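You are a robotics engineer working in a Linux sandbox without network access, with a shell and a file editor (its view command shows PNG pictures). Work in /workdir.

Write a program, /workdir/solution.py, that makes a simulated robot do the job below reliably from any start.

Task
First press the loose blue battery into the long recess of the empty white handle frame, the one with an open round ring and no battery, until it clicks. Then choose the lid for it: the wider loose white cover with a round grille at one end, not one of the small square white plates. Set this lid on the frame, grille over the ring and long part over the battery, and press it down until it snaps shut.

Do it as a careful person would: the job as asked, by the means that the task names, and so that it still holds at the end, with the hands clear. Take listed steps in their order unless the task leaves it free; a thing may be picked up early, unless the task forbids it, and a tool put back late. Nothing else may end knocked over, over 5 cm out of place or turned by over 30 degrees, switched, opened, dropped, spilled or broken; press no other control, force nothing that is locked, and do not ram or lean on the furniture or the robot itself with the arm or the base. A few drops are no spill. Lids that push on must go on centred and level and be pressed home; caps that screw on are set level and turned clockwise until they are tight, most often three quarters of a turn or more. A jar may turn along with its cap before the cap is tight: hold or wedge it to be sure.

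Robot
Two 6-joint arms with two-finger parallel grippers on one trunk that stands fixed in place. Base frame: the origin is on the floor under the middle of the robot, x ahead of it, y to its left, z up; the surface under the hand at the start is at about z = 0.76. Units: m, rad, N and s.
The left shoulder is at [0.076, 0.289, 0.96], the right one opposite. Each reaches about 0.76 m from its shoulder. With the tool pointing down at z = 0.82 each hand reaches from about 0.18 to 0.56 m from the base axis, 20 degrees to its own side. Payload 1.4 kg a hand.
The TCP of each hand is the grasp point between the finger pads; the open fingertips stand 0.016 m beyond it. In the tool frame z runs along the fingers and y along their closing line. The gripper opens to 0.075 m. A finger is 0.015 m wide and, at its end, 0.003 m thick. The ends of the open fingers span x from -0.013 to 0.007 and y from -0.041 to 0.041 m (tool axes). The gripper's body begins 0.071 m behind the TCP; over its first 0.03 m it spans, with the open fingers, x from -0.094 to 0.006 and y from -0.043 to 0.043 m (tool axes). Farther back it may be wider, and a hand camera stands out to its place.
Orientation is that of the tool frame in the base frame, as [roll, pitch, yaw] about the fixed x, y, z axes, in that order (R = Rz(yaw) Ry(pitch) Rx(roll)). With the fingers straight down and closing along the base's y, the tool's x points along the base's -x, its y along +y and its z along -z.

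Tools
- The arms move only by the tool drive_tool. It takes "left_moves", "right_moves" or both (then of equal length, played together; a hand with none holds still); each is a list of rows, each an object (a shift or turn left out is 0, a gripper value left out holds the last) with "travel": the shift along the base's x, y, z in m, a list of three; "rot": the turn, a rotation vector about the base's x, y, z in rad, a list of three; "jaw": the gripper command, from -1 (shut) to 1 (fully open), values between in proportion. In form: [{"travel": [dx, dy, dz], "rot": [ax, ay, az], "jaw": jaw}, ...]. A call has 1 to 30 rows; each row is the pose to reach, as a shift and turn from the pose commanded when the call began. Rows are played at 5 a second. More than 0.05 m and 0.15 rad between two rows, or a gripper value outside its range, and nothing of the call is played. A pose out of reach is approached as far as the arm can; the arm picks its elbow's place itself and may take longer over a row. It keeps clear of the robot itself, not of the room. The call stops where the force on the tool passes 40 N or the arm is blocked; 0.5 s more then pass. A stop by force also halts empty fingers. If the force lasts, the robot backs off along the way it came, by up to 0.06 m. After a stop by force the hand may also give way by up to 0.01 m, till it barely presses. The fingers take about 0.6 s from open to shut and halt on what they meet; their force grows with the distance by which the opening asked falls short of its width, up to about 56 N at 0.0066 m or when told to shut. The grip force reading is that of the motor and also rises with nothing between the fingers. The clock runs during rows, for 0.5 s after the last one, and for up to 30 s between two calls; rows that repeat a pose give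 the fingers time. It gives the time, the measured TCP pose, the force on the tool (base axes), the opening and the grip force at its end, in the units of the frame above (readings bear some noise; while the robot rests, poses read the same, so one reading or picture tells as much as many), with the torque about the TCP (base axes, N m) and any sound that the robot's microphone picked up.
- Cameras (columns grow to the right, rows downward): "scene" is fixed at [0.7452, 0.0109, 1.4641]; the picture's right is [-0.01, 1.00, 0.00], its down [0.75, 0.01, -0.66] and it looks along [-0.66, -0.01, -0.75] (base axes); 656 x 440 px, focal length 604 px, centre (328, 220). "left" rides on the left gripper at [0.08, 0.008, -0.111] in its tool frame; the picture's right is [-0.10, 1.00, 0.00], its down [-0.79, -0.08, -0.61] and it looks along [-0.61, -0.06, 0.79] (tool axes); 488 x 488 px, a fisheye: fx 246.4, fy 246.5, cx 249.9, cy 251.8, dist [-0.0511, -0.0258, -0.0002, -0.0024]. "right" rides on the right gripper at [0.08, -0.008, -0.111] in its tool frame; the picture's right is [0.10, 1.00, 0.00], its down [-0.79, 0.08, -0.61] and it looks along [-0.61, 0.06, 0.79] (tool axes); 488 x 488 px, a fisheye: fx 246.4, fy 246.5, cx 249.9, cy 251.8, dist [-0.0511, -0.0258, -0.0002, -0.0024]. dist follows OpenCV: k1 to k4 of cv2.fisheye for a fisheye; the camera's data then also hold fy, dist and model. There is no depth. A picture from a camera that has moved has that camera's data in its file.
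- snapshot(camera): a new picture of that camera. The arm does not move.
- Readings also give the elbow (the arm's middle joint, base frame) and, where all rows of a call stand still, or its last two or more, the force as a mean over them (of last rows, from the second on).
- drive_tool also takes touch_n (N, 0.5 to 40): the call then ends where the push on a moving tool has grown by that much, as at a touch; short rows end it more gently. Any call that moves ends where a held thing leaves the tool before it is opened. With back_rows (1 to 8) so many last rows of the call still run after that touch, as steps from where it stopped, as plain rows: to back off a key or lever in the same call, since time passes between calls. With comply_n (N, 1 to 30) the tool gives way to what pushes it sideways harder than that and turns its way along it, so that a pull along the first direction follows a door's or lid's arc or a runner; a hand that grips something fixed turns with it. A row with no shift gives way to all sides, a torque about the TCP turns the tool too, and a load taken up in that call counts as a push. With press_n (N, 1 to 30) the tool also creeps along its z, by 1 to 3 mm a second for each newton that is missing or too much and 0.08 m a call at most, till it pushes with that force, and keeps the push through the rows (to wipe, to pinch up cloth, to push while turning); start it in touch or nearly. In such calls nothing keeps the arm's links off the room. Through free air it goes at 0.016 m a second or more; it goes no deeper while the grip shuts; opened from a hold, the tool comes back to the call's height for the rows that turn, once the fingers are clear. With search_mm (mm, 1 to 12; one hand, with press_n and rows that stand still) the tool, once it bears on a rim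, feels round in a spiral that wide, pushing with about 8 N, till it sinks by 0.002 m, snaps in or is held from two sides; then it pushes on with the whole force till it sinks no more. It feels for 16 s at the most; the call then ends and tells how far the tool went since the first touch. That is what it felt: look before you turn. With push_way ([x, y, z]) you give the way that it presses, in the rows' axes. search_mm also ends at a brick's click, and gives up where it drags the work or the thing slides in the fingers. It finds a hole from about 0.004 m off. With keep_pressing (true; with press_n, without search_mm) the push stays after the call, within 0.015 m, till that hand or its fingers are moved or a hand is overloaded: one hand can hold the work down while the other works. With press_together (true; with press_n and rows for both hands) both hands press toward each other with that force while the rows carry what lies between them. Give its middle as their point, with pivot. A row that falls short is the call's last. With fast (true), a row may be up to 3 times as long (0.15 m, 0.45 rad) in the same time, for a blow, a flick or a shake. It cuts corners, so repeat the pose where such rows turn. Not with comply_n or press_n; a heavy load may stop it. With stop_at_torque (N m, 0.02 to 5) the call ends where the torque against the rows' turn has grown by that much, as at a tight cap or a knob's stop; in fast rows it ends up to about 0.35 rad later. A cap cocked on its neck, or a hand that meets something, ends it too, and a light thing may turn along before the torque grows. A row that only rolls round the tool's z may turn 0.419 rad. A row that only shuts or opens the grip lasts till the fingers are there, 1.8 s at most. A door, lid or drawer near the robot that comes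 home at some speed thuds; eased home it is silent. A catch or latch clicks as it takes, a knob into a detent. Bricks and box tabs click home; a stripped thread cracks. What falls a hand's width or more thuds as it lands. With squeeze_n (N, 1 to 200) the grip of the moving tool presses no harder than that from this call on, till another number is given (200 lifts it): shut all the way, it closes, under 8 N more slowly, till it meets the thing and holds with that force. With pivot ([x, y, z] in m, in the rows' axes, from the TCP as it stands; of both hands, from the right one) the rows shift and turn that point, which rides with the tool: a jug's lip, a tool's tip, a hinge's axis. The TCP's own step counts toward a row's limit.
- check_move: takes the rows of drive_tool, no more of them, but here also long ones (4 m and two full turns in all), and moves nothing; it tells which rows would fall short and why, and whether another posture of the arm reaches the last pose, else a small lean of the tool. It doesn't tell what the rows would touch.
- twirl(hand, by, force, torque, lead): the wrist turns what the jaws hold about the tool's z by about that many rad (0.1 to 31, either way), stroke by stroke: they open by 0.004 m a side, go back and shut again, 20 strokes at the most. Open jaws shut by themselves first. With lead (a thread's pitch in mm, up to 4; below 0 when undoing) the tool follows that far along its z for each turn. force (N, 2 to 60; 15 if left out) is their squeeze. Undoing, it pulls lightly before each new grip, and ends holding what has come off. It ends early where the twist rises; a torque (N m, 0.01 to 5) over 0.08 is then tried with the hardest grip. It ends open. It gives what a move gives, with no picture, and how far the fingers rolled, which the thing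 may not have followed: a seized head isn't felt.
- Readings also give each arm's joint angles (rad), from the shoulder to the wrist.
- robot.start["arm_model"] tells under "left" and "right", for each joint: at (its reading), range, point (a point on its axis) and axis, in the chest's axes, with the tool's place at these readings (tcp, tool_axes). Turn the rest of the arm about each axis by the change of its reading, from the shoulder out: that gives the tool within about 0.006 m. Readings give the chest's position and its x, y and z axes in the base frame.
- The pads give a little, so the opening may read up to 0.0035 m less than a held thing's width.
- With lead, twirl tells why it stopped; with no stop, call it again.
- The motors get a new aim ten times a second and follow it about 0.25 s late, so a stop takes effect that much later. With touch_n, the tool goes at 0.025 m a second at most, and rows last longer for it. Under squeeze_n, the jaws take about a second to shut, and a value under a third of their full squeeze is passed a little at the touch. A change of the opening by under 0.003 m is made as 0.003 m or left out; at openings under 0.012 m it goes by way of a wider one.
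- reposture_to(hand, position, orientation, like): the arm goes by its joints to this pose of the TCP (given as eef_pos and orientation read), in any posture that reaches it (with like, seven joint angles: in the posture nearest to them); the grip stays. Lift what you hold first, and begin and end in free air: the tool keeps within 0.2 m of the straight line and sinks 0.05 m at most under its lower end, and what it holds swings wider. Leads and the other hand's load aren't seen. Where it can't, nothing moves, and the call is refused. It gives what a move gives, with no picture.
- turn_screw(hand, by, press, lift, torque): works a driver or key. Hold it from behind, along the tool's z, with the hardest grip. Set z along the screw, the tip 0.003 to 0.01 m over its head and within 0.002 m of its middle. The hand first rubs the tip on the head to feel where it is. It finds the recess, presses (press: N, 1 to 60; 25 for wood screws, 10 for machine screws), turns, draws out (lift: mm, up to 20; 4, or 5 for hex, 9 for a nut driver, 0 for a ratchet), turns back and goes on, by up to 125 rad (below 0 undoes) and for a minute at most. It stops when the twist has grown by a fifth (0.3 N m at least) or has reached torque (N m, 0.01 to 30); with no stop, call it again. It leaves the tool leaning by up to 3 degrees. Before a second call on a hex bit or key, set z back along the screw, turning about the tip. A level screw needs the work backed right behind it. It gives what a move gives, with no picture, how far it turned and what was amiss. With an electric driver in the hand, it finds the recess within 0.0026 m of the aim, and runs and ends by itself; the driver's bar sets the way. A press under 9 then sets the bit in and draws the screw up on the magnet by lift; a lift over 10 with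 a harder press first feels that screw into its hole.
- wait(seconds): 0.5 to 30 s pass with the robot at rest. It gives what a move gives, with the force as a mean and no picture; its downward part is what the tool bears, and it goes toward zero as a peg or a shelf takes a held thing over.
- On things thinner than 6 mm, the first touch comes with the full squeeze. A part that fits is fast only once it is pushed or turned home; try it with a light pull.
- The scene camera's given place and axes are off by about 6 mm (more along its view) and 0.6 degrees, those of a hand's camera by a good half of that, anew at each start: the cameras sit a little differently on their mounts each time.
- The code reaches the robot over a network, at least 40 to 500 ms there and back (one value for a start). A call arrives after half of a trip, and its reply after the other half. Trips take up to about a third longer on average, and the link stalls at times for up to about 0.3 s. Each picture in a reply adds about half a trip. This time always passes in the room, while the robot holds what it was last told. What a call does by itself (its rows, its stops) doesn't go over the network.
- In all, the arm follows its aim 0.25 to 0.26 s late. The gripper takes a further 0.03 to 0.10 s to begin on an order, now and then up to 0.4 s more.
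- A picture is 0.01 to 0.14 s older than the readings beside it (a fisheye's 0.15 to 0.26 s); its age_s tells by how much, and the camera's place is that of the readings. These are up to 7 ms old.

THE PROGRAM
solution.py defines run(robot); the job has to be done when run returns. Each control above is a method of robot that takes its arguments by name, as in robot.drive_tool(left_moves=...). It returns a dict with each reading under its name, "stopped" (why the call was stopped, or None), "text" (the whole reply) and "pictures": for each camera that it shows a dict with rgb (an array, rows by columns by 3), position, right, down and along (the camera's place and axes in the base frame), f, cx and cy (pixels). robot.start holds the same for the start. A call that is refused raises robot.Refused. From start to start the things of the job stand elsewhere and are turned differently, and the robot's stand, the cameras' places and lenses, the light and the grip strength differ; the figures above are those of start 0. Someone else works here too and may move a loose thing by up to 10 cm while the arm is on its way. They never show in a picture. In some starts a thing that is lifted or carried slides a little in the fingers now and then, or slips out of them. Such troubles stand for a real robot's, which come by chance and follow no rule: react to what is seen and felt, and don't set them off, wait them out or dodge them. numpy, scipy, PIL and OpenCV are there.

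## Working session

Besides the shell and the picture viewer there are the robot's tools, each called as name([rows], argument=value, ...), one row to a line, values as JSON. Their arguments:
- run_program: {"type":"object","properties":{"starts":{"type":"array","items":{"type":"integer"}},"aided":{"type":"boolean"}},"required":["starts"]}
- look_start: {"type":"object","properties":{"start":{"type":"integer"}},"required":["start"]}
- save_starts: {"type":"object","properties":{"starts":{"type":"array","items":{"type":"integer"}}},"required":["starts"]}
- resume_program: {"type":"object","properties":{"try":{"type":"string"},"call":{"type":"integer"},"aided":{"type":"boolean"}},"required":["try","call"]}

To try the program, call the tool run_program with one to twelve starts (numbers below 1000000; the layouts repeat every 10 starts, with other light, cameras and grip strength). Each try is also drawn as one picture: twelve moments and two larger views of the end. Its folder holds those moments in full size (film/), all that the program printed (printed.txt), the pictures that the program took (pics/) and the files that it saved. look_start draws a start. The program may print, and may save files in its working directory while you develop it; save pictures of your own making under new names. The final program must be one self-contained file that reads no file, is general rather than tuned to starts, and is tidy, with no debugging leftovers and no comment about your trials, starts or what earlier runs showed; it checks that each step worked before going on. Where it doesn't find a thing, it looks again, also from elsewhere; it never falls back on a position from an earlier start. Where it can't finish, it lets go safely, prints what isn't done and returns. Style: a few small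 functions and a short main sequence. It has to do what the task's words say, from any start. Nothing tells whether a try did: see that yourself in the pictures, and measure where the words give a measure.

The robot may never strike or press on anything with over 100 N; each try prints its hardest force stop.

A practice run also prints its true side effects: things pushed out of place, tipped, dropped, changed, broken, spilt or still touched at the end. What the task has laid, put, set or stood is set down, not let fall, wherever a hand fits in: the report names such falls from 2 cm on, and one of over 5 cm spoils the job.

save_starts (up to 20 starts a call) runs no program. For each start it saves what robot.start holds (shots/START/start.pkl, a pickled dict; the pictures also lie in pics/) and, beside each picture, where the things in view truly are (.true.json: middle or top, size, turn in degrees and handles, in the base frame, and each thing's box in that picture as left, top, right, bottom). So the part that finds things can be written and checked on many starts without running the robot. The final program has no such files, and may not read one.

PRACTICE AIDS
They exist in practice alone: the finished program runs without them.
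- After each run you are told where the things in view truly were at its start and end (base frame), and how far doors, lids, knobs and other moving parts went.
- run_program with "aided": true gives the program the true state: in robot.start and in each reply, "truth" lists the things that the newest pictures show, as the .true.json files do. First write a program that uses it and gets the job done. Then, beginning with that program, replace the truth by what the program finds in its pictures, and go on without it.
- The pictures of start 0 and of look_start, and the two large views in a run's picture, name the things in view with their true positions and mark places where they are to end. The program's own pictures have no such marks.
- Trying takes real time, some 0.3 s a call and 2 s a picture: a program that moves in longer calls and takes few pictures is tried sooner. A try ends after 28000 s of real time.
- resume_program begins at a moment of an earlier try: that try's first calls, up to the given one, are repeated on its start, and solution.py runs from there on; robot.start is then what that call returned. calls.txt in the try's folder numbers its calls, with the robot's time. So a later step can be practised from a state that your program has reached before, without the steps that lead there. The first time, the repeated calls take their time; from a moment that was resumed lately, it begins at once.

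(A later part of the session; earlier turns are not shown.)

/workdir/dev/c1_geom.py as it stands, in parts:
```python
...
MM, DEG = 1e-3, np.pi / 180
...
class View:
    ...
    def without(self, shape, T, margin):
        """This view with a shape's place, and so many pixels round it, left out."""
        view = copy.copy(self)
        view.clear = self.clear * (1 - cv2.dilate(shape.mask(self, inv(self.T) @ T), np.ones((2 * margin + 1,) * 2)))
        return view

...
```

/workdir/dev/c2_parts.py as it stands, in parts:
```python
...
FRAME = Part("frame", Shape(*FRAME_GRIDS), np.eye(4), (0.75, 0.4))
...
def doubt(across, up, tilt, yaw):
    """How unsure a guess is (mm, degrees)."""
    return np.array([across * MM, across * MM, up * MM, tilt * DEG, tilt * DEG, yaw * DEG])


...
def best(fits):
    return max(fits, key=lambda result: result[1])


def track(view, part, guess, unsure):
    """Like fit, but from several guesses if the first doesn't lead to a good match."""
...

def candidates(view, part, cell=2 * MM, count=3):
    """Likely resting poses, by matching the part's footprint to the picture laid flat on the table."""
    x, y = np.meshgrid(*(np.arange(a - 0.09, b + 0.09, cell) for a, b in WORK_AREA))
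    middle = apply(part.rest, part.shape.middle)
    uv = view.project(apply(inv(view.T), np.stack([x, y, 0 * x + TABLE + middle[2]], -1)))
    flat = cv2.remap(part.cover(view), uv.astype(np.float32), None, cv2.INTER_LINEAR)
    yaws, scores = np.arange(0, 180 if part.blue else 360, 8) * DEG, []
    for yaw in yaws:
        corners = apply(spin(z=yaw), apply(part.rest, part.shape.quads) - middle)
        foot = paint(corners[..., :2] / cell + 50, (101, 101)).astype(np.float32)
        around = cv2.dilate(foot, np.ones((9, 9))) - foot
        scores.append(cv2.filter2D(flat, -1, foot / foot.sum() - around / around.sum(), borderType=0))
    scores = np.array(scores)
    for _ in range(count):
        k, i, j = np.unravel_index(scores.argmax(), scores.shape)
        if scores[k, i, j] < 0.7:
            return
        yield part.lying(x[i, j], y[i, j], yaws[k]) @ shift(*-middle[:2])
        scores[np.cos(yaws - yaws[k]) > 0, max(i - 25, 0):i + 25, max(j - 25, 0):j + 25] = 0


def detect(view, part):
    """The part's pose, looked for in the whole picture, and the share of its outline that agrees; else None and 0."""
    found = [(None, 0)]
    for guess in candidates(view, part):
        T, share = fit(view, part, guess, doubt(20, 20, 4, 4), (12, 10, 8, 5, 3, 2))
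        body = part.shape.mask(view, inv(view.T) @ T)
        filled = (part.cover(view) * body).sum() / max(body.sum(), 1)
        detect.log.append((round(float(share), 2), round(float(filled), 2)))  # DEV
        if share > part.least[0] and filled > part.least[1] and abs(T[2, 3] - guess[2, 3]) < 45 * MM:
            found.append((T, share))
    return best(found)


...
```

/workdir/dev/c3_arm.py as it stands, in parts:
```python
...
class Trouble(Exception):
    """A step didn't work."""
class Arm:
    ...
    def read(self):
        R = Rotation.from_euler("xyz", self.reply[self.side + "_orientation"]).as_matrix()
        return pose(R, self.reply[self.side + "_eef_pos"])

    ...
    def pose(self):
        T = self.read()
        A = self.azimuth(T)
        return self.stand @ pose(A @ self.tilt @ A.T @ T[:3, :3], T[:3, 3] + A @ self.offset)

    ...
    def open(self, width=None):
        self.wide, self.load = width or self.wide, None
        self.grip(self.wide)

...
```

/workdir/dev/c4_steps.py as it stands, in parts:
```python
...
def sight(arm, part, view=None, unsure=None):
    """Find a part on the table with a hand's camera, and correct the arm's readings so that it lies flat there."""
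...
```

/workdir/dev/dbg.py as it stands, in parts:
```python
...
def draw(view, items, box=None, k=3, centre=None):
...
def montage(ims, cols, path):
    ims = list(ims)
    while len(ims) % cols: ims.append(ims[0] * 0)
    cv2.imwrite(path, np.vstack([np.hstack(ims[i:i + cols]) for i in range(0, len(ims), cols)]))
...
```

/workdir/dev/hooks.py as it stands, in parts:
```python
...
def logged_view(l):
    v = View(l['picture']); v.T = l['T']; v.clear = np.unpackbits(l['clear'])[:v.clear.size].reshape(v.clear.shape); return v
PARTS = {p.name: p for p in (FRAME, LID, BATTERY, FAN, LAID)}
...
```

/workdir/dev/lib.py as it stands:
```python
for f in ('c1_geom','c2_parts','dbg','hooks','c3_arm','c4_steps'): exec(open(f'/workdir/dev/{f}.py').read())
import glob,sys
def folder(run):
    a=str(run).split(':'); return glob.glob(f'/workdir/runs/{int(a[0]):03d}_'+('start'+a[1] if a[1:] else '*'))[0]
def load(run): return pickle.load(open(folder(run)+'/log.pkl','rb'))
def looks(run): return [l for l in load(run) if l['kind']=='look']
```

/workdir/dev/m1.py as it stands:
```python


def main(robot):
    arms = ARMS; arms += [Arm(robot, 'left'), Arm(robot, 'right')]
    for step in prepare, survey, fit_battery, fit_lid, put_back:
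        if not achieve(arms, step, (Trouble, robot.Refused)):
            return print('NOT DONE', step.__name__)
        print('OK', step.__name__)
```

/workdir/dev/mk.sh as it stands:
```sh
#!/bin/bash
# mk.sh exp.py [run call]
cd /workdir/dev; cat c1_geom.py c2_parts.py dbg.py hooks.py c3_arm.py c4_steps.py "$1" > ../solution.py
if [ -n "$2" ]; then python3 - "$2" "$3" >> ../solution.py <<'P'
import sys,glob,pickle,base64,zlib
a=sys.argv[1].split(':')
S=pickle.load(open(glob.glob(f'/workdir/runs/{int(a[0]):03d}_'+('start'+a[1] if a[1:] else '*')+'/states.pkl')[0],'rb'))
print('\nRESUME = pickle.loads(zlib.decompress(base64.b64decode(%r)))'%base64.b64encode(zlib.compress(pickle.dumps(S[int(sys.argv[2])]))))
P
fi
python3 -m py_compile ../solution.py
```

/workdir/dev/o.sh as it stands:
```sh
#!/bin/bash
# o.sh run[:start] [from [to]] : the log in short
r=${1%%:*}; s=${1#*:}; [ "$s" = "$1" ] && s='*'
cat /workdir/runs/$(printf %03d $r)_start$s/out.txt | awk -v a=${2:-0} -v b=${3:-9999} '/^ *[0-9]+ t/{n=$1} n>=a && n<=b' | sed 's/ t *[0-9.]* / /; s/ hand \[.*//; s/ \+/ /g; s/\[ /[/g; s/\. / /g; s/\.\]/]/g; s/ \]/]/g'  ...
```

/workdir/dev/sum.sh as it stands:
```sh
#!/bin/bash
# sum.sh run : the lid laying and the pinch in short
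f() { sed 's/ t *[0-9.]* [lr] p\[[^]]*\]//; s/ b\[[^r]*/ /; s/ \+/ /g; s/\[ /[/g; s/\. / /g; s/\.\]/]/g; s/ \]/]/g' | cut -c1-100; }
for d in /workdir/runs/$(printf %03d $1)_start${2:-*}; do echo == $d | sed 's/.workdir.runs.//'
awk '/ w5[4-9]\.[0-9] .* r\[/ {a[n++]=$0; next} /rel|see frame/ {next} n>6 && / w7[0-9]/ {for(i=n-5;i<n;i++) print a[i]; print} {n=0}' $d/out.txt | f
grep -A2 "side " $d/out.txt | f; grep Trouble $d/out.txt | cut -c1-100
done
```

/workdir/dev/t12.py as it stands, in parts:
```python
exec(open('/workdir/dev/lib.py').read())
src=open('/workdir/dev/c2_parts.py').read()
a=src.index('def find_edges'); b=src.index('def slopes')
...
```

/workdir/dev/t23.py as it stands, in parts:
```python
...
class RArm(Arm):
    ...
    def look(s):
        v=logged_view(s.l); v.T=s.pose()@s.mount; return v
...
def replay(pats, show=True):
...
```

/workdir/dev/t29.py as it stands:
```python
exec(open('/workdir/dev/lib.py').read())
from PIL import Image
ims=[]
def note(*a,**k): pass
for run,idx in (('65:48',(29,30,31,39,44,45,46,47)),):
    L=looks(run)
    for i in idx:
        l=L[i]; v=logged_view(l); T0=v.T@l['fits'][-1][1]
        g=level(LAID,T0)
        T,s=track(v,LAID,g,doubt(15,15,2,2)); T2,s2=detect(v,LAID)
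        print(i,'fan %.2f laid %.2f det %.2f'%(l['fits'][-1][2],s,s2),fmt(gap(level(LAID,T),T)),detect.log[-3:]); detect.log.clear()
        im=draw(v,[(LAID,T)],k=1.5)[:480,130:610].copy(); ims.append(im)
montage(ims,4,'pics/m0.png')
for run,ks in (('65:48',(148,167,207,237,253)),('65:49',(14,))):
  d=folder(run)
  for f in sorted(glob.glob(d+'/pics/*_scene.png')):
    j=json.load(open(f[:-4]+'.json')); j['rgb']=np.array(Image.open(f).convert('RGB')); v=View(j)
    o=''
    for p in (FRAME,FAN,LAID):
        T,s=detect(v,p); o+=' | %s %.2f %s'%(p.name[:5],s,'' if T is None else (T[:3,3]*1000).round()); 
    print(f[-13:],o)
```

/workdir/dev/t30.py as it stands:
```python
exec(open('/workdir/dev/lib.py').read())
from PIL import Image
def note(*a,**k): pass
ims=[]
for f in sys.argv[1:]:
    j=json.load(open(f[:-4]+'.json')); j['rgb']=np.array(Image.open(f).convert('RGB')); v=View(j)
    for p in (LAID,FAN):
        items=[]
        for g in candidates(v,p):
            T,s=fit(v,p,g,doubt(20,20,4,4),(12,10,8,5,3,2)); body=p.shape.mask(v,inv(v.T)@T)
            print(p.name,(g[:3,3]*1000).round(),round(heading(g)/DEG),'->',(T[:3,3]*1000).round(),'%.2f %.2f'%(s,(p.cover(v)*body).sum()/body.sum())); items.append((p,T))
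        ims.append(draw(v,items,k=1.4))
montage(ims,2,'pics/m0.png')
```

View /workdir/pics/m0.png

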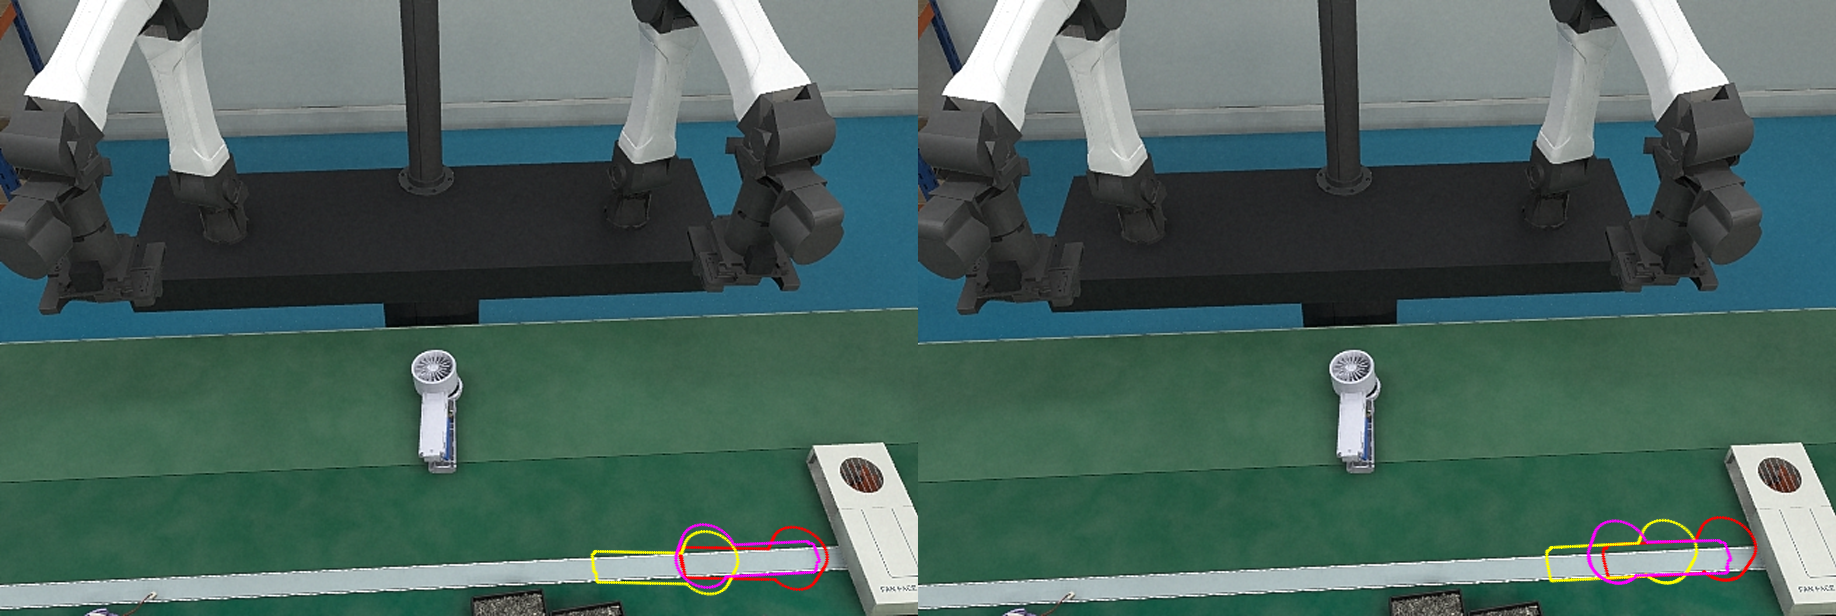

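```bash
cd /workdir; python3 - <<'E'
s=open('dev/c2_parts.py').read()
s=s.replace("def candidates(view, part, cell=2 * MM, count=3):","def candidates(view, part, cell=2 * MM, count=10):")
s=s.replace('''    for guess in candidates(view, part):
        T, share''','''    for rank, guess in enumerate(candidates(view, part)):
        if rank >= 3 and best(found)[1] > 0.7:
            break
        T, share''')
open('dev/c2_parts.py','w').write(s)
E
python3 dev/t30.py runs/065_start48/pics/207_scene.png | awk '$NF>0.4'; python3 dev/t29.py | tail -26 | head -17 | tail -11; bash dev/mk.sh m1.py
```

```text
lid on the frame [296.  -2. 777.] -176 -> [307.  -0. 774.] 0.47 0.91
148_scene.png  | frame 0.00  | cover 0.74 [314.  -6. 768.] | lid o 0.76 [322.  -6. 795.]
149_scene.png  | frame 0.00  | cover 0.75 [314.  -6. 769.] | lid o 0.77 [322.  -6. 794.]
167_scene.png  | frame 0.95 [304.   3. 767.] | cover 0.97 [ 397. -158.  764.] | lid o 0.94 [ 398. -157.  783.]
207_scene.png  | frame 0.00  | cover 0.00  | lid o 0.47 [307.  -0. 774.]
208_scene.png  | frame 0.00  | cover 0.00  | lid o 0.47 [308.  -0. 775.]
237_scene.png  | frame 0.00  | cover 0.00  | lid o 0.00 
238_scene.png  | frame 0.00  | cover 0.00  | lid o 0.00 
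253_scene.png  | frame 0.00  | cover 0.00  | lid o 0.00 
254_scene.png  | frame 0.00  | cover 0.00  | lid o 0.00 
287_scene.png  | frame 0.00  | cover 0.00  | lid o 0.00 
294_scene.png  | frame 0.00  | cover 0.00  | lid o 0.00 
```

run_program(starts=[42,48,52,53,54,55], aided=true)

```text
start 42: the program ran to its end; ended at 302 s after 194 calls; force stops 0; side effects: none; picture: runs/067_start42/film.png
truly, at the start (base frame, m): handle frame middle [0.217, -0.07, 0.771], turned 9.0 degrees; rear shell middle [0.387, -0.15, 0.779], turned 90.0 degrees; battery cell middle [0.335, 0.22, 0.769], turned 90.0 degrees; fan rotor middle [0.588, -0.372, 0.793], turned to 0.0 degrees (shut 0.0, open 360.0); motor housing middle [0.588, -0.372, 0.773], turned -135.0 degrees; screw tray middle [0.619, 0.078, 0.773], turned 94.0 degrees; screw tray middle [0.638, 0.165, 0.773], turned 96.0 degrees
truly, at the end (base frame, m): handle frame middle [0.215, -0.07, 0.771], turned 10.0 degrees; motor plug middle [0.535, -0.329, 0.763], turned -130.0 degrees; motor lead middle [0.555, -0.342, 0.775]; air speed tester middle [0.497, 0.558, 0.778], turned 90.0 degrees; fan rotor middle [0.588, -0.372, 0.793], turned to 0.0 degrees (shut 0.0, open 360.0); motor housing middle [0.588, -0.372, 0.773], turned -135.0 degrees; rear shell middle [0.215, -0.069, 0.784], turned 10.0 degrees; driver bit middle [0.623, 0.365, 0.778], turned to 0.0 degrees (shut 0.0, open 360.0); cooling plate middle [0.669, -0.401, 0.762], turned 82.0 degrees; screw tray middle [0.638, 0.165, 0.773], turned 96.0 degrees; driver lever middle [0.719, 0.397, 0.802], turned to -0.0 degrees (shut 0.0, open 7.0)
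truly, parts that move: fan rotor turns from 0 (shut) to 360 (open) degrees: 0 at the start, 0 to 0 on the way, 0 at the end; vane wheel turns from 0 (shut) to 360 (open) degrees: 0 at the start, 0 to 0 on the way, 0 at the end; driver bit turns from 0 (shut) to 360 (open) degrees: 0 at the start, 0 to 0 on the way, 0 at the end; driver lever turns from 0 (shut) to 7 (open) degrees: -0 at the start, -0 to -0 on the way, -0 at the end; fan rotor turns from 0 (shut) to 360 (open) degrees: 0 at the start, 0 to 0 on the way, 0 at the end; fan rotor turns from 0 (shut) to 360 (open) degrees: 0 at the start, 0 to 0 on the way, 0 at the end; fan button slides from 0 (shut) to 1 (open) mm: -0 at the start, -0 to -0 on the way, -0 at the end
OK prepare
OK survey
Trouble: the left arm was stopped: stopped in row 7 (left hand): the held thing left the tool; the commanded pose is now the measured one.
OK fit_battery
OK fit_lid
OK put_back

start 48: the program ran to its end; ended at 230 s after 140 calls; force stops 0; side effects: none; picture: runs/067_start48/film.png
truly, at the start (base frame, m): handle frame middle [0.363, 0.073, 0.771], turned 64.0 degrees; battery cell middle [0.385, 0.22, 0.769], turned 90.0 degrees; rear shell middle [0.437, -0.15, 0.779], turned 90.0 degrees; screw tray middle [0.669, 0.079, 0.773], turned 94.0 degrees; screw tray middle [0.688, 0.165, 0.773], turned 96.0 degrees; vane wheel middle [0.488, 0.52, 0.783], turned to 0.0 degrees (shut 0.0, open 360.0)
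truly, at the end (base frame, m): handle frame middle [0.366, 0.072, 0.771], turned 65.0 degrees; vane wheel middle [0.488, 0.52, 0.783], turned to 0.0 degrees (shut 0.0, open 360.0); rear shell middle [0.365, 0.073, 0.784], turned 64.0 degrees; air speed tester middle [0.546, 0.558, 0.778], turned 90.0 degrees; fan rotor middle [0.638, -0.372, 0.793], turned to 0.0 degrees (shut 0.0, open 360.0); motor housing middle [0.638, -0.372, 0.773], turned -135.0 degrees; cell charger plug middle [0.488, 0.71, 0.83], turned 90.0 degrees; driver bit middle [0.673, 0.365, 0.778], turned to 0.0 degrees (shut 0.0, open 360.0)
truly, parts that move: vane wheel turns from 0 (shut) to 360 (open) degrees: 0 at the start, 0 to 0 on the way, 0 at the end; fan rotor turns from 0 (shut) to 360 (open) degrees: 0 at the start, 0 to 0 on the way, 0 at the end; fan rotor turns from 0 (shut) to 360 (open) degrees: 0 at the start, 0 to 0 on the way, 0 at the end; fan rotor turns from 0 (shut) to 360 (open) degrees: 0 at the start, 0 to 0 on the way, 0 at the end; driver bit turns from 0 (shut) to 360 (open) degrees: 0 at the start, 0 to 0 on the way, 0 at the end; fan button slides from 0 (shut) to 1 (open) mm: -0 at the start, -0 to -0 on the way, -0 at the end
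OK prepare
OK survey
OK fit_battery
OK fit_lid
OK put_back

start 52: the program ran to its end; ended at 297 s after 158 calls; force stops 0; side effects: none; picture: runs/067_start52/film.png
truly, at the start (base frame, m): handle frame middle [0.217, -0.07, 0.771], turned 9.0 degrees; battery cell middle [0.335, 0.22, 0.769], turned 90.0 degrees; rear shell middle [0.387, -0.15, 0.779], turned 90.0 degrees; screw tray middle [0.619, 0.078, 0.773], turned 94.0 degrees; screw tray middle [0.638, 0.165, 0.773], turned 96.0 degrees; fan rotor middle [0.588, -0.372, 0.793], turned to 0.0 degrees (shut 0.0, open 360.0); motor housing middle [0.588, -0.372, 0.773], turned -135.0 degrees
truly, at the end (base frame, m): handle frame middle [0.213, -0.069, 0.771], turned 13.0 degrees; vane wheel middle [0.438, 0.52, 0.783], turned to 0.0 degrees (shut 0.0, open 360.0); motor plug middle [0.535, -0.329, 0.763], turned -130.0 degrees; motor lead middle [0.555, -0.342, 0.775]; air speed tester middle [0.497, 0.558, 0.778], turned 90.0 degrees; rear shell middle [0.213, -0.068, 0.784], turned 13.0 degrees; fan rotor middle [0.588, -0.372, 0.793], turned to 0.0 degrees (shut 0.0, open 360.0); motor housing middle [0.588, -0.372, 0.773], turned -135.0 degrees; driver bit middle [0.623, 0.365, 0.778], turned to 0.0 degrees (shut 0.0, open 360.0); cooling plate middle [0.669, -0.401, 0.762], turned 82.0 degrees
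truly, parts that move: fan rotor turns from 0 (shut) to 360 (open) degrees: 0 at the start, 0 to 0 on the way, 0 at the end; vane wheel turns from 0 (shut) to 360 (open) degrees: 0 at the start, 0 to 0 on the way, 0 at the end; driver bit turns from 0 (shut) to 360 (open) degrees: 0 at the start, 0 to 0 on the way, 0 at the end; fan button slides from 0 (shut) to 1 (open) mm: -0 at the start, -0 to -0 on the way, -0 at the end; fan rotor turns from 0 (shut) to 360 (open) degrees: 0 at the start, 0 to 0 on the way, 0 at the end; fan rotor turns from 0 (shut) to 360 (open) degrees: 0 at the start, 0 to 0 on the way, 0 at the end
OK prepare
OK survey
Trouble: the frame isn't seen.
OK fit_battery
OK fit_lid
OK put_back

start 53: the program ran to its end; ended at 320 s after 187 calls; force stops 0; side effects: none; picture: runs/067_start53/film.png
truly, at the start (base frame, m): handle frame middle [0.369, 0.004, 0.771], turned 90.0 degrees; battery cell middle [0.335, 0.17, 0.769], turned 90.0 degrees; rear shell middle [0.387, -0.2, 0.779], turned 90.0 degrees; screw tray middle [0.619, 0.028, 0.773], turned 94.0 degrees; screw tray middle [0.638, 0.115, 0.773], turned 96.0 degrees; driver bit middle [0.623, 0.315, 0.778], turned to 0.0 degrees (shut 0.0, open 360.0); vane wheel middle [0.438, 0.47, 0.783], turned to 0.0 degrees (shut 0.0, open 360.0); fan rotor middle [0.588, -0.422, 0.793], turned to 0.0 degrees (shut 0.0, open 360.0)
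truly, at the end (base frame, m): handle frame middle [0.351, -0.004, 0.771], turned 95.0 degrees; vane wheel middle [0.438, 0.47, 0.783], turned to 0.0 degrees (shut 0.0, open 360.0); motor lead middle [0.556, -0.392, 0.775]; air speed tester middle [0.496, 0.508, 0.778], turned 90.0 degrees; fan rotor middle [0.588, -0.422, 0.793], turned to 0.0 degrees (shut 0.0, open 360.0); motor housing middle [0.588, -0.422, 0.773], turned -135.0 degrees; rear shell middle [0.35, -0.004, 0.784], turned 95.0 degrees; driver bit middle [0.623, 0.315, 0.778], turned to 0.0 degrees (shut 0.0, open 360.0); cell charger cord middle [0.483, 0.7, 0.769]
truly, parts that move: driver bit turns from 0 (shut) to 360 (open) degrees: 0 at the start, 0 to 0 on the way, 0 at the end; vane wheel turns from 0 (shut) to 360 (open) degrees: 0 at the start, 0 to 0 on the way, 0 at the end; fan rotor turns from 0 (shut) to 360 (open) degrees: 0 at the start, 0 to 0 on the way, 0 at the end; fan rotor turns from 0 (shut) to 360 (open) degrees: 0 at the start, 0 to 0 on the way, 0 at the end; fan rotor turns from 0 (shut) to 360 (open) degrees: 0 at the start, 0 to 0 on the way, 0 at the end; driver lever turns from 0 (shut) to 7 (open) degrees: -0 at the start, -0 to -0 on the way, -0 at the end; fan button slides from 0 (shut) to 1 (open) mm: -0 at the start, -0 to -0 on the way, -0 at the end
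OK prepare
OK survey
Trouble: the left arm was stopped: stopped in row 6 (left hand): the held thing left the tool; the commanded pose is now the measured one.
OK fit_battery
Trouble: the covered frame isn't seen.
Trouble: what the right hand sees doesn't fit its readings.
OK fit_lid
OK put_back

start 54: the program ran to its end; ended at 355 s after 210 calls; force stops 0; side effects: none; picture: runs/067_start54/film.png
truly, at the start (base frame, m): handle frame middle [0.255, 0.049, 0.771], turned 83.0 degrees; rear shell middle [0.387, -0.2, 0.779], turned 90.0 degrees; battery cell middle [0.335, 0.17, 0.769], turned 90.0 degrees; screw tray middle [0.638, 0.115, 0.773], turned 96.0 degrees; screw tray middle [0.619, 0.028, 0.773], turned 94.0 degrees; vane wheel middle [0.438, 0.47, 0.783], turned to 0.0 degrees (shut 0.0, open 360.0)
truly, at the end (base frame, m): handle frame middle [0.259, 0.054, 0.771], turned 84.0 degrees; motor plug middle [0.535, -0.379, 0.763], turned -130.0 degrees; motor lead middle [0.555, -0.392, 0.775]; air speed tester middle [0.497, 0.508, 0.778], turned 90.0 degrees; fan rotor middle [0.588, -0.422, 0.793], turned to 0.0 degrees (shut 0.0, open 360.0); rear shell middle [0.258, 0.054, 0.784], turned 84.0 degrees; motor housing middle [0.588, -0.422, 0.773], turned -135.0 degrees; driver bit middle [0.623, 0.315, 0.778], turned to 0.0 degrees (shut 0.0, open 360.0); cooling plate middle [0.669, -0.451, 0.762], turned 82.0 degrees
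truly, parts that move: vane wheel turns from 0 (shut) to 360 (open) degrees: 0 at the start, 0 to 0 on the way, 0 at the end; fan rotor turns from 0 (shut) to 360 (open) degrees: 0 at the start, 0 to 0 on the way, 0 at the end; driver bit turns from 0 (shut) to 360 (open) degrees: 0 at the start, 0 to 0 on the way, 0 at the end; fan button slides from 0 (shut) to 1 (open) mm: -0 at the start, -0 to -0 on the way, -0 at the end; fan rotor turns from 0 (shut) to 360 (open) degrees: 0 at the start, 0 to 0 on the way, 0 at the end; fan rotor turns from 0 (shut) to 360 (open) degrees: 0 at the start, 0 to 0 on the way, 0 at the end; driver lever turns from 0 (shut) to 7 (open) degrees: -0 at the start, -0 to -0 on the way, -0 at the end
OK prepare
OK survey
OK fit_battery
Trouble: the lid isn't seen on the frame.
OK fit_lid
OK put_back

start 55: the program ran to its end; ended at 254 s after 153 calls; force stops 0; side effects: none; picture: runs/067_start55/film.png
truly, at the start (base frame, m): handle frame middle [0.333, 0.045, 0.771], turned -13.0 degrees; rear shell middle [0.387, -0.15, 0.779], turned 90.0 degrees; battery cell middle [0.335, 0.22, 0.769], turned 90.0 degrees; screw tray middle [0.619, 0.078, 0.773], turned 94.0 degrees; fan rotor middle [0.588, -0.372, 0.793], turned to 0.0 degrees (shut 0.0, open 360.0); screw tray middle [0.638, 0.165, 0.773], turned 96.0 degrees; motor housing middle [0.588, -0.372, 0.773], turned -135.0 degrees
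truly, at the end (base frame, m): handle frame middle [0.327, 0.047, 0.771], turned -9.0 degrees; motor plug middle [0.535, -0.329, 0.763], turned -130.0 degrees; motor lead middle [0.555, -0.342, 0.775]; rear shell middle [0.327, 0.048, 0.784], turned -9.0 degrees; air speed tester middle [0.497, 0.558, 0.778], turned 90.0 degrees; fan rotor middle [0.588, -0.372, 0.793], turned to 0.0 degrees (shut 0.0, open 360.0); motor housing middle [0.588, -0.372, 0.773], turned -135.0 degrees; driver bit middle [0.623, 0.365, 0.778], turned to 0.0 degrees (shut 0.0, open 360.0); cooling plate middle [0.669, -0.401, 0.762], turned 82.0 degrees
truly, parts that move: fan rotor turns from 0 (shut) to 360 (open) degrees: 0 at the start, 0 to 0 on the way, 0 at the end; vane wheel turns from 0 (shut) to 360 (open) degrees: 0 at the start, 0 to 0 on the way, 0 at the end; driver bit turns from 0 (shut) to 360 (open) degrees: 0 at the start, 0 to 0 on the way, 0 at the end; fan rotor turns from 0 (shut) to 360 (open) degrees: 0 at the start, 0 to 0 on the way, 0 at the end; fan rotor turns from 0 (shut) to 360 (open) degrees: 0 at the start, 0 to 0 on the way, 0 at the end; fan button slides from 0 (shut) to 1 (open) mm: -0 at the start, -0 to -0 on the way, -0 at the end
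OK prepare
OK survey
Trouble: the left arm was stopped: stopped in row 9 (left hand): the held thing left the tool; the commanded pose is now the measured one.
OK fit_battery
OK fit_lid
OK put_back
```

```bash
cd /workdir; for s in 42 53 55; do echo == $s; grep -B4 -A2 -m1 "Trouble" runs/067_start$s/out.txt | sed 's/ t *[0-9.]* / /; s/ \+/ /g' | cut -c1-170; done; echo == 52; grep -B5 -m1 Trouble runs/067_start52/out.txt | sed 's/ t *[0-9.]* / /; s/ \+/ /g' | cut -c1-150; for s in 53 54; do bash dev/sum.sh 67 $s | head -10; done
```

```text
== 42
 see battery b0.97 #12 fix [ 0.0 0.0 0.5 mm | -0.0 -0.2 0.0 deg] moved [-0.6 0.3] -0.0
 69 l p[299. 207. 780.] off[2. 1. 4.] F[-1. -1. 2.] w16.9 F[326. 7.] 179 
 70 l p[298. 206. 808.] off[-4. 1. -6.] F[-1. -0. -3.] w16.9 F[326. 7.] 179 
 71 l p[355. 115. 820.] off[-66. 116. -1.] F[ 1. -0. -0.] w0.0 ['stopped in row 7 (left hand): the held thing left the tool F[326. 7.] 179 
Trouble: the left arm was stopped: stopped in row 7 (left hand): the held thing left the tool; the commanded pose is now the measured one.
 73 l p[355. 115. 820.] off[0. 0. 0.] F[0. 1. 0.] w40.0 F[326. 7.] 179 
 74 l p[342. 116. 862.] off[-1. 1. -6.] F[ 0. -0. -2.] w40.0 F[326. 7.] 179 
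== 53
 see battery b0.98 #6 fix [ 0.0 0.0 0.8 mm | -0.0 -0.3 -0.0 deg] moved [-1.7 -0.7] 0.0
 22 l p[327. 176. 779.] off[2. 3. 3.] F[2. 0. 2.] w17.0 F[318. 4.] 180 
 23 l p[326. 178. 808.] off[-4. 3. -5.] F[-0. 1. -2.] w17.0 F[318. 4.] 180 
 24 l p[375. 104. 818.] off[-58. 91. -1.] F[ 1. -0. 0.] w0.0 ['stopped in row 6 (left hand): the held thing left the tool F[318. 4.] 180 
Trouble: the left arm was stopped: stopped in row 6 (left hand): the held thing left the tool; the commanded pose is now the measured one.
 26 l p[375. 104. 818.] off[ 0. 0. -0.] F[-0. -0. -0.] w40.0 F[318. 4.] 180 
 27 l p[362. 106. 860.] off[-1. 2. -6.] F[ 0. -0. -2.] w40.0 F[318. 4.] 180 
== 55
 36 l p[330. 206. 781.] off[2. 0. 4.] F[0. 0. 2.] w40.2 F[299. 8.] -179 
 see battery b0.98 #9 fix [ 0.0 0.0 0.6 mm | -0.0 -0.1 0.0 deg] moved [-1. -0.2] -0.2
 38 l p[329. 207. 780.] off[1. 1. 3.] F[-1. 0. 2.] w16.9 F[299. 8.] -179 
 39 l p[329. 207. 809.] off[-3. 1. -5.] F[ 0. -1. 0.] w0.0 ['stopped in row 9 (left hand): the held thing left the tool F[299. 8.] -179 
Trouble: the left arm was stopped: stopped in row 9 (left hand): the held thing left the tool; the commanded pose is now the measured one.
 41 l p[329. 207. 809.] off[0. 0. 0.] F[-0. -1. -0.] w40.0 F[299. 8.] -179 
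 42 l p[321. 208. 855.] off[-2. 1. -3.] F[ 0. 1. -2.] w40.0 F[299. 8.] -179 
== 52
 22 l p[216. -60. 849.] off[ 1. 1. -0.] F[-6. 8. 1.] w52.1 F[209. -19.] 99 
 see frame f0.73 #4 fix [ -0.1 0.1 0.5 mm | 0.3 0.3 0.0 deg] moved [5. 0.2] -4.0
 24 l p[217. -61. 811.] off[-0. 1. 4.] F[-2. 4. 1.] w52.1 F[209. -19.] 99 
 see frame f0.73 #5 fix [ -0.0 -0.2 -0.6 mm | -1.1 0.2 -0.0 deg] moved [ 2.2 -0.7] -0.3
 26 l p[218. -62. 787.] off[-0. -2. 8.] F[-2. 0. 2.] w52.1 F[209. -19.] 99 
Trouble: the frame isn't seen.
== 067_start53
 87 off[-1 -1 3] F[-2 -2 1] w58.8 F[322 5] 179 r[-40.6 6.2 49] y2 t18 z0 
 88 off[-1 -1 3] F[-2 -3 1] w58.8 F[321 5] 179 r[-48.6 6.1 48] y1 t18 z-1 
 89 off[1 -0 3] F[-3 -2 0] w58.8 F[321 5] 179 r[-52.6 6 40] y2 t12 z-1 
 90 off[1 -0 4] F[-3 -2 1] w58.8 F[322 5] 179 r[-53.6 6 34] y2 t7 z0 
 91 off[2 -0 4] F[-3 -4 1] w58.8 F[322 4] 180 r[-55.5 6 30] y2 t4 z2 
 92 off[2 -0 4] F[-3 -3 0] w74.7 F[322 4] 180 r[-55.5 7 25] y2 t3 z-3 
154 off[1 -0 2] F[-2 -2 0] w58.8 F[320 3] 180 r[-42.5 2 45] y-2 t18 z-3 
155 off[-2 -0 2] F[-3 -3 1] w58.8 F[324 1] -179 r[-44.5 1.9 44] y-3 t18 z-5 
156 off[-1 -1 3] F[-3 -4 0] w58.8 F[324 1] -179 r[-46.5 1.9 37] y-3 t12 z-4 
== 067_start54
 89 off[-2 0 1] F[-2 -4 1] w58.8 F[322 13] 179 r[-41.5 -0.8 43] y-1 t17 z-5 
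 90 off[-5 -1 2] F[-2 -2 1] w58.8 F[324 13] 179 r[-44.5 0.1 42] y-1 t17 z-5 
 91 off[-5 0 4] F[-3 -4 1] w58.8 F[324 13] 179 r[-47.5 -0.9 35] y-1 t11 z-5 
 92 off[-5 -0 7] F[-4 -3 2] w58.8 F[325 14] 178 r[-48.5 -0.9 30] y0 t6 z-3 
 93 off[-0 1 7] F[-3 -3 1] w58.8 F[325 14] 178 r[-49.5 0.1 27] y0 t3 z-1 
 94 off[0 2 7] F[-1 -1 2] w75.0 F[325 14] 178 r[-50.5 0 24] y0 t0 z-1 
161 off[-1 0 2] F[-2 4 -0] w59.0 F[319 -24] 175 r[-39.1 -3.9 45] y1 t18 z-3 
162 off[-3 1 1] F[-4 3 0] w59.0 F[321 -22] 174 r[-43.2 -2.1 43] y2 t18 z-5 
163 off[-2 0 3] F[-3 4 1] w59.0 F[320 -22] 174 r[-46.3 -1.5 37] y2 t12 z-4 
```

```bash
cd /workdir; dev/o.sh 67:53 72 87 | cut -c1-125; grep "rel \|plan" runs/067_start53/out.txt | sed -n '10,15p' | grep -o "hand.*\|plan.*"; dev/o.sh 67:53 94 125 | grep -v "^ *[0-9]* [lr] p" | cut -c1-130;  dev/o.sh 67:54 104 112 | cut -c1-125
```

```text
 72 r p[336 -202 836] off[2 -0 0] F[2 1 -0] w75.1 F[322 3] 180 
 see lid l0.96 #19 fix [0.0 0.3 1.4 mm | 1.1 -0.1 -0.1 deg] moved [0.7 -1.8] -0.3
 74 r p[336 -203 807] off[4 2 4] F[-0 -0 1] w75.1 F[322 3] 180 
 see lid l0.99 #20 fix [0.0 -0.1 -0.5 mm | -0.2 -0.1 0.0 deg] moved [-0.7 0.4] -0.1
 76 r p[335 -204 806] off[3 1 2] F[-1 0 2] w54.8 F[322 3] 180 
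 77 r p[337 -204 841] off[-0 -1 -5] F[1 1 -2] w54.0 F[322 3] 180 
 78 r p[301 47 843] off[1 -1 2] F[-2 -3 1] w58.8 F[322 3] 180 r[-46.5 -39 73] y-1 t18 z26 
 see frame l0.84 l0.84 l0.84 f0.93 #21 fix [0.1 0.0 3.8 mm | 0.1 -0.4 0.0 deg] moved [-9.8 -1.3] 0.3
 rel [-2.3 -40.8 46.7 mm | -0.1 17.5 -0.6 deg]
 80 r p[289 6 832] off[-1 0 -5] F[1 3 -1] w58.8 F[322 3] 180 r[-33.5 -1 66] y1 t19 z16 
 see frame l0.77 l0.72 l0.72 f0.86 #22 fix [0.0 -0.0 -0.4 mm | -0.0 -0.0 -0.0 deg] moved [1.8 -1.6] -0.4
 rel [8.9 -6.8 34.1 mm | 0.1 18.5 0.2 deg]
 82 r p[290 -2 831] off[0 -1 -5] F[2 4 -1] w58.8 F[322 3] 180 r[-33.5 7 65] y0 t18 z15 
 see frame l0.80 l0.72 l0.68 f0.84 #23 fix [0.0 -0.0 0.0 mm | -0.0 -0.0 -0.0 deg] moved [0.2 -0.1] 0.2
 rel [8.8 1.2 33.7 mm | -0.1 18.1 -0.4 deg]
 84 r p[289 -1 824] off[2 0 5] F[-0 0 1] w58.8 F[322 3] 180 r[-34.5 7 58] y1 t18 z8 
 see frame l0.80 l0.72 l0.70 f0.93 #24 fix [0.0 -0.0 0.0 mm | -0.0 -0.0 -0.0 deg] moved [-2.3 -0] 0.2
 rel [7.6 2.1 27.0 mm | 0.0 18.3 -0.0 deg]
 86 r p[288 -0 816] off[5 0 6] F[1 1 2] w58.8 F[322 4] 180 r[-33.5 8 50] y0 t18 z1 
 87 r p[296 -1 815] off[-1 -1 3] F[-2 -2 1] w58.8 F[322 5] 179 r[-40.6 6.2 49] y2 t18 z0 
hand [  -0.2    1.2   33.8 mm |  -0.0  -0.3 -90.5 deg]
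hand [  -0.7    7.5   40.1 mm |   0.1  -0.4 -90.6 deg]
hand [  -0.6    6.7   39.4 mm |   0.2  -0.5 -90.8 deg]
hand [  -0.5    5.6   38.3 mm |   0.4  -0.7 -91.0 deg]
plan left cost -22 [-110.3   -0.0   19.4 mm |  12.6  -0.0 179.6 deg]
plan right cost -24 [   0.0   -0.0   35.0 mm |   0.0   0.0 150.0 deg]
 plan left cost -22 [-110.3 -0.0 19.4 mm | 12.6 -0.0 179.6 deg]
Trouble: the covered frame isn't seen.
 find lid on the frame [(0.96, 0.82), (0.28, 0.39), (0.18, 0.09)] [0.329 -0]
 plan right cost -24 [0.0 -0.0 35.0 mm | 0.0 0.0 150.0 deg]
 see lid on the frame l0.62 #26 fix [-0.2 0.5 0.6 mm | 1.7 0.8 -0.0 deg] moved [-9.4 -2.4] -0.9
 see lid on the frame l0.61 #27 fix [-1.0 0.1 16.3 mm | 0.4 3.6 -0.0 deg] moved [-8.6 5.6] -3.3
 see lid on the frame l0.67 #28 fix [-0.5 0.2 7.1 mm | 0.6 1.8 -0.0 deg] moved [2.9 1.6] -0.3
Trouble: what the right hand sees doesn't fit its readings.
 find lid on the frame [(0.94, 0.83), (0.28, 0.4), (0.26, 0.07)] [0.329 -0]
 plan right cost -23 [-0.0 0.0 35.0 mm | 0.0 0.0 -60.0 deg]
 see lid on the frame l0.77 #29 fix [0.0 1.3 -1.6 mm | 4.1 -0.1 0.0 deg] moved [-12.2 0] -0.9
 see lid on the frame l0.87 #30 fix [-0.3 1.2 2.9 mm | 3.8 1.1 -0.0 deg] moved [-0.8 0.7] -0.3
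 see lid on the frame l0.95 #31 fix [-0.0 0.1 0.3 mm | 0.2 0.1 -0.0 deg] moved [0.7 -0.1] -0.1
104 l p[413 1 781] off[4 1 8] F[0 0 2] w60.0 F[325 14] 178 r[-50.5 0 24] y0 t0 z-1
 see covered frame c0.91 #29 fix [-0.1 0.1 0.3 mm | 0.2 0.1 -0.0 deg] moved [-1.1 -0.6] -0.1
106 l p[413 2 780] off[4 2 8] F[-4 3 1] w33.5 F[325 14] 179 r[-50.5 0 24] y0 t1 z-1
107 l p[407 6 818] off[-3 0 -0] F[3 -0 1] w33.2 F[325 -15] -168 r[-42.8 -12.1 47] y-13 t45 z-5
108 r p[343 -32 866] off[0 1 6] F[1 0 2] w75.0 F[325 -15] -168 r[-42.8 -12.1 47] y-13 t45 z-5
 side c0.14 #30 [-20.1 -7.7 -33.1 mm | 2.1 2.2 1.2 deg]
Trouble: the lid isn't seen on the frame.
110 r p[343 -32 865] off[0 1 5] F[1 -0 1] w75.0 F[325 -15] -168 r[-42.8 -12.1 47] y-13 t45 z-5
111 r p[342 -71 894] off[-1 -3 -6] F[0 0 -3] w75.0 F[325 -15] -168 r[-42.8 -12.1 47] y-13 t46 z-5
112 r p[268 -359 948] off[-2 1 -2] F[-4 2 -2] w75.0 F[325 -15] -168 r[-42.8 -12.1 47] y-13 t46 z-5
```

```bash
cd /workdir; cat dev/t24.py
```

```text
import sys
args=sys.argv[1:]; sys.argv=sys.argv[:1]
exec(open('/workdir/dev/t23.py').read())
again=lambda arm: watch(arm, doubt(15,.4,.2,2))
SH=[]
note=lambda kind,*a,**k: SH.append(k['share'])
replay(args)
S=np.array(SH).reshape(-1,3); print('loose-tight',np.percentile(S[:,0]-S[:,1],[5,50,90,97,100]).round(2),'tight',np.percentile(S[:,1],[0,5,50]).round(2),'frame',np.percentile(S[:,2],[0,5,50]).round(2))
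```

```bash
cd /workdir; cat dev/t23.py
```

```text
exec(open('/workdir/dev/lib.py').read())
import io, contextlib
note=lambda *a,**k:None
shares=lambda:''
class RArm(Arm):
    def __init__(s,d): s.__dict__.update(d); s.load=LID
    def read(s): return s.l['read']
    def look(s):
        v=logged_view(s.l); v.T=s.pose()@s.mount; return v
def episodes(pat):
  for d in sorted(glob.glob('/workdir/runs/'+pat)):
    L=pickle.load(open(d+'/log.pkl','rb')); S=pickle.load(open(d+'/states.pkl','rb')); truth=None; ep=[]; eps=[]
    sts=[]; prev=False
    for n in sorted(S):
        a=[a for a in S[n]['arms'] if a['load']=='lid']
        if a and not prev: sts.append((S[n],a[0]))
        prev=bool(a)
    for l in L:
        if l['kind']=='drive':
            truth=l['reply'].get('truth')
            if l['reply'][l['side']+'_grip_width']>0.07 and ep: eps.append(ep); ep=[]
        elif l['fits'] and l['fits'][0][0]=='lid' and len(l['fits'])>1 and l['fits'][-1][0]=='frame' and truth:
            F=true_pose(truth,FRAME); t=[t for t in truth if t['name']=='rear shell']
            if F is None or not t: continue
            ep.append((l, apply(inv(F),t[0]['centre'])*1000, t[0]['tilt'], (t[0]['yaw']+90-heading(F)/DEG+90)%180-90))
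    sts=[s for s in sts if s[0]['parts']['frame'][0] is not None]
    for ep in eps:
        t0=ep[0][0]
        c=[s for s in sts if s[1]['side']==t0['side'] and norm(gap(s[1]['held'], t0['mount']@t0['fits'][0][1])[:3])<0.008]
        if len(ep)<3 or not c: continue
        s=min(c,key=lambda s:norm(gap(s[0]['parts']['frame'][0], t0['T']@t0['fits'][-1][1])[:2])+norm(gap(s[1]['held'], t0['mount']@t0['fits'][0][1])*[1,1,1,.05,.05,.05]))
        yield d[-11:].replace('_start',':'), s, ep
def replay(pats, show=True):
  E=[]
  for pat in pats:
    for name,(st,a),ep in episodes(pat):
        arm=RArm(a); FRAME.at=st['parts']['frame'][0]; out=''; 
        try:
          for k,(l,c,tilt,yaw) in enumerate(ep):
            arm.l=l
            with contextlib.redirect_stdout(io.StringIO()): rel=watch(arm) if k==0 else again(arm)
            e=apply(rel,np.array([-50.5,0,10.4])*MM)*1000-c; g=gap(np.eye(4),rel)/DEG
            ey=heading(rel)/DEG-yaw; et=np.degrees(np.arccos(rel[2,2]))-tilt
            e=[e[0], e[1]+50.5*ey*DEG, e[2]-50.5*et*DEG, ey, et]
            out+=' | %2.0f %2.0f %2.0f y%2.0f t%2.0f'%tuple(e)
          E.append(e)
        except Trouble as x: out+=str(x)
        if show: print(name,out)
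  E=np.array(E); print('last: mean',E.mean(0).round(1),'sd',E.std(0).round(1),'max',abs(E).max(0).round(1))
again=watch
if __name__=='__main__' and len(sys.argv)>1: replay(sys.argv[1:])
```

```bash
cd /workdir; cat > dev/t31.py <<'E'
import sys
args=sys.argv[1:]; sys.argv=sys.argv[:1]
exec(open('/workdir/dev/t23.py').read())
V=args[0]
def watch(arm, unsure=None):
    view, part, guess = arm.look(), arm.load, arm.pose() @ arm.held
    if unsure is None: arm.taken=arm.held
    apart = view.without(FRAME.shape, FRAME.at, 7)
    taken = arm.pose() @ arm.taken
    opts={'old':[(guess,doubt(8,8,.2,.2),0),(taken,doubt(8,8,.2,.2),0),(guess,doubt(8,8,6,6),.15)],
          'a':[(guess,doubt(.3,.3,.2,.2),0),(taken,doubt(8,8,.2,.2),.08),(guess,doubt(8,8,.2,.2),.08),(guess,doubt(8,8,6,6),.2)],
          'b':[(guess,doubt(.15,.15,.1,.1),0),(taken,doubt(8,8,.2,.2),.1),(guess,doubt(8,8,6,6),.2)]}[V]
    if unsure is None and V!='old': opts=[(guess,doubt(8,8,.2,.2),0),(guess,doubt(8,8,6,6),.15)]
    T, share = best((T,s-c) for g,d,c in opts for T,s in [track(apart, part, g, d)])
    if share < 0.45: raise Trouble("no lid")
    arm.held = inv(arm.pose()) @ T
    sight(arm, FRAME, view.without(part.shape, T, 2), unsure)
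    return inv(FRAME.at) @ arm.pose() @ arm.held
again=lambda arm: watch(arm, doubt(15,.4,.2,2))
RArm.stand=np.eye(4)
replay(args[1:])
E
(OMP_NUM_THREADS=1 timeout 570 python3 dev/t31.py old '06[0457]_*' > /tmp/old.txt 2>&1 &
OMP_NUM_THREADS=1 timeout 570 python3 dev/t31.py b '06[0457]_*' > /tmp/b.txt 2>&1; wait); paste <(sed 's/ |.*|/ |/' /tmp/old.txt) <(sed 's/.*|//' /tmp/b.txt)
```

```text
060:18  | -4 -2 -3 y 4 t-0	 -4 -2 -3 y 4 t-0
060:18  | -2 -2 -3 y 3 t-1	 -2 -2 -3 y 3 t-1
060:22  | -3 -3 -4 y-0 t 1	 -2 -3 -3 y 0 t 1
060:23  | -1 -1  1 y-0 t-1	 -2 -1  0 y 0 t-1
060:31  | -1  0 -1 y 1 t-0	 -1  0 -1 y 1 t-0
060:36  | -2 -7 -5 y-2 t 2	 -1 -3 -1 y-2 t 2
060:36  | -2  1 -2 y 1 t-0	 -3  0 -2 y 1 t-0
060:36  | -2 -0 -2 y 2 t-0	 -2 -1 -3 y 1 t-0
060:36  | -2 -1 -3 y 1 t-0	 -2 -2 -3 y 1 t-0
060:37  | -2 -0 -1 y 1 t-0	 -2  0 -1 y 1 t-0
060:39  | -1 -3 -3 y-0 t 1	 -1 -3 -3 y-0 t 1
/060:4  | -0 -1 -3 y 2 t 1the frame isn't seen	 -1 -1 -3 y 2 t 1the frame isn't seen
/060:4  | -1 -2 -4 y 1 t 1	 -1 -3 -4 y 1 t 1
064:40  | -1 -0  1 y 0 t-0	 -1 -1 -1 y 0 t-0
064:40  | -2 -0  3 y-1 t-1	 -3  1  1 y-1 t-2
064:41  | -3 -1 -2 y 1 t-0	 -3 -1 -3 y 1 t-0
064:43  | -1 -1 -0 y 0 t-0	 -2 -2 -1 y 0 t-0
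064:44  | -2 -0 -1 y 2 t-0	 -2 -2 -4 y 3 t-2
064:45  | -2 -1  0 y 1 t-0	 -2 -1 -0 y 1 t-0
064:46  | -1 -1 -2 y-0 t-0	 -1 -2 -2 y-0 t-0
064:47  | -2 -0 -2 y 1 t 1	 -2 -1 -3 y 1 t 1
065:41  | -2 -1 -2 y 1 t-0	 -2 -1 -3 y 1 t-0
065:48  |  4  3  1 y 3 t 0	  4  3  2 y 3 t 0
065:48  |  3  3  1 y 3 t 1	  3  3  1 y 3 t 1
065:49  | -2 -1 -1 y 1 t-0	 -2 -1 -2 y 1 t-0
065:50  | -1 -1 -1 y 1 t-0	 -1 -1 -2 y 1 t-0
065:51  | -2  0 -1 y 1 t-0	 -2 -0 -2 y 1 t-0
065:51  | -2 -1 -1 y-0 t-0	 -1 -1 -1 y-0 t-0
067:42  | -2 -2 -3 y 1 t 0	 -2 -2 -2 y 1 t 0
067:48  | -1 -0 -2 y 1 t-0	 -2  1 -1 y 1 t-0
067:52  | -1 -2 -2 y 0 t-0	 -1 -2 -3 y 0 t-0
067:53  | -3 -6 -6 y-1 t 0	 -3 -8 -7 y-1 t 0
067:53  | -2 -3 -2 y 0 t-1	 -2 -3 -2 y 0 t-1
067:54  | -0  1 -0 y 1 t 1	 -0  0 -1 y 1 t 1
067:54  | -4  3 -1 y-0 t-0	 -3  3 -1 y-1 t-0
067:55  | -1 -1 -2 y 1 t 0	 -1 -1 -2 y 1 t 0
last: mean [-1.4 -0.9 -1.6  0.8 -0.1] sd [1.4 2.  1.7 1.2 0.6] max [3.6 7.1 5.5 3.5 1.6]	last: mean [-1.5 -1.  -1.9  0.9 -0.1] sd [1.5 2.  1.7 1.2 0.7] max [4.3 7.9 7.3 3.5 2.2]
```

```bash
cd /workdir; grep "067:53" /tmp/b.txt; python3 - <<'E'
exec(open('/workdir/dev/lib.py').read())
L=looks('67:53'); ims=[]
for i in (21,22,24):
    l=L[i]; v=logged_view(l); ims.append(draw(v,[(PARTS[n],v.T@T) for n,T,s in (L[21]['fits'][1],l['fits'][1])],k=2.2)[250:730,130:770].copy())
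montage(ims,3,'pics/m0.png')
E
```

```text
067:53  | -1 -1 -1 y 0 t-1 | -2 -7 -6 y-1 t-1 | -3 -7 -6 y-1 t-0 | -3 -8 -7 y-1 t 0
067:53  | -0 -1 -1 y 0 t 0 | -1 -1 -0 y 1 t-1 | -1 -1 -2 y 1 t-1 | -2 -3 -2 y 0 t-1
```

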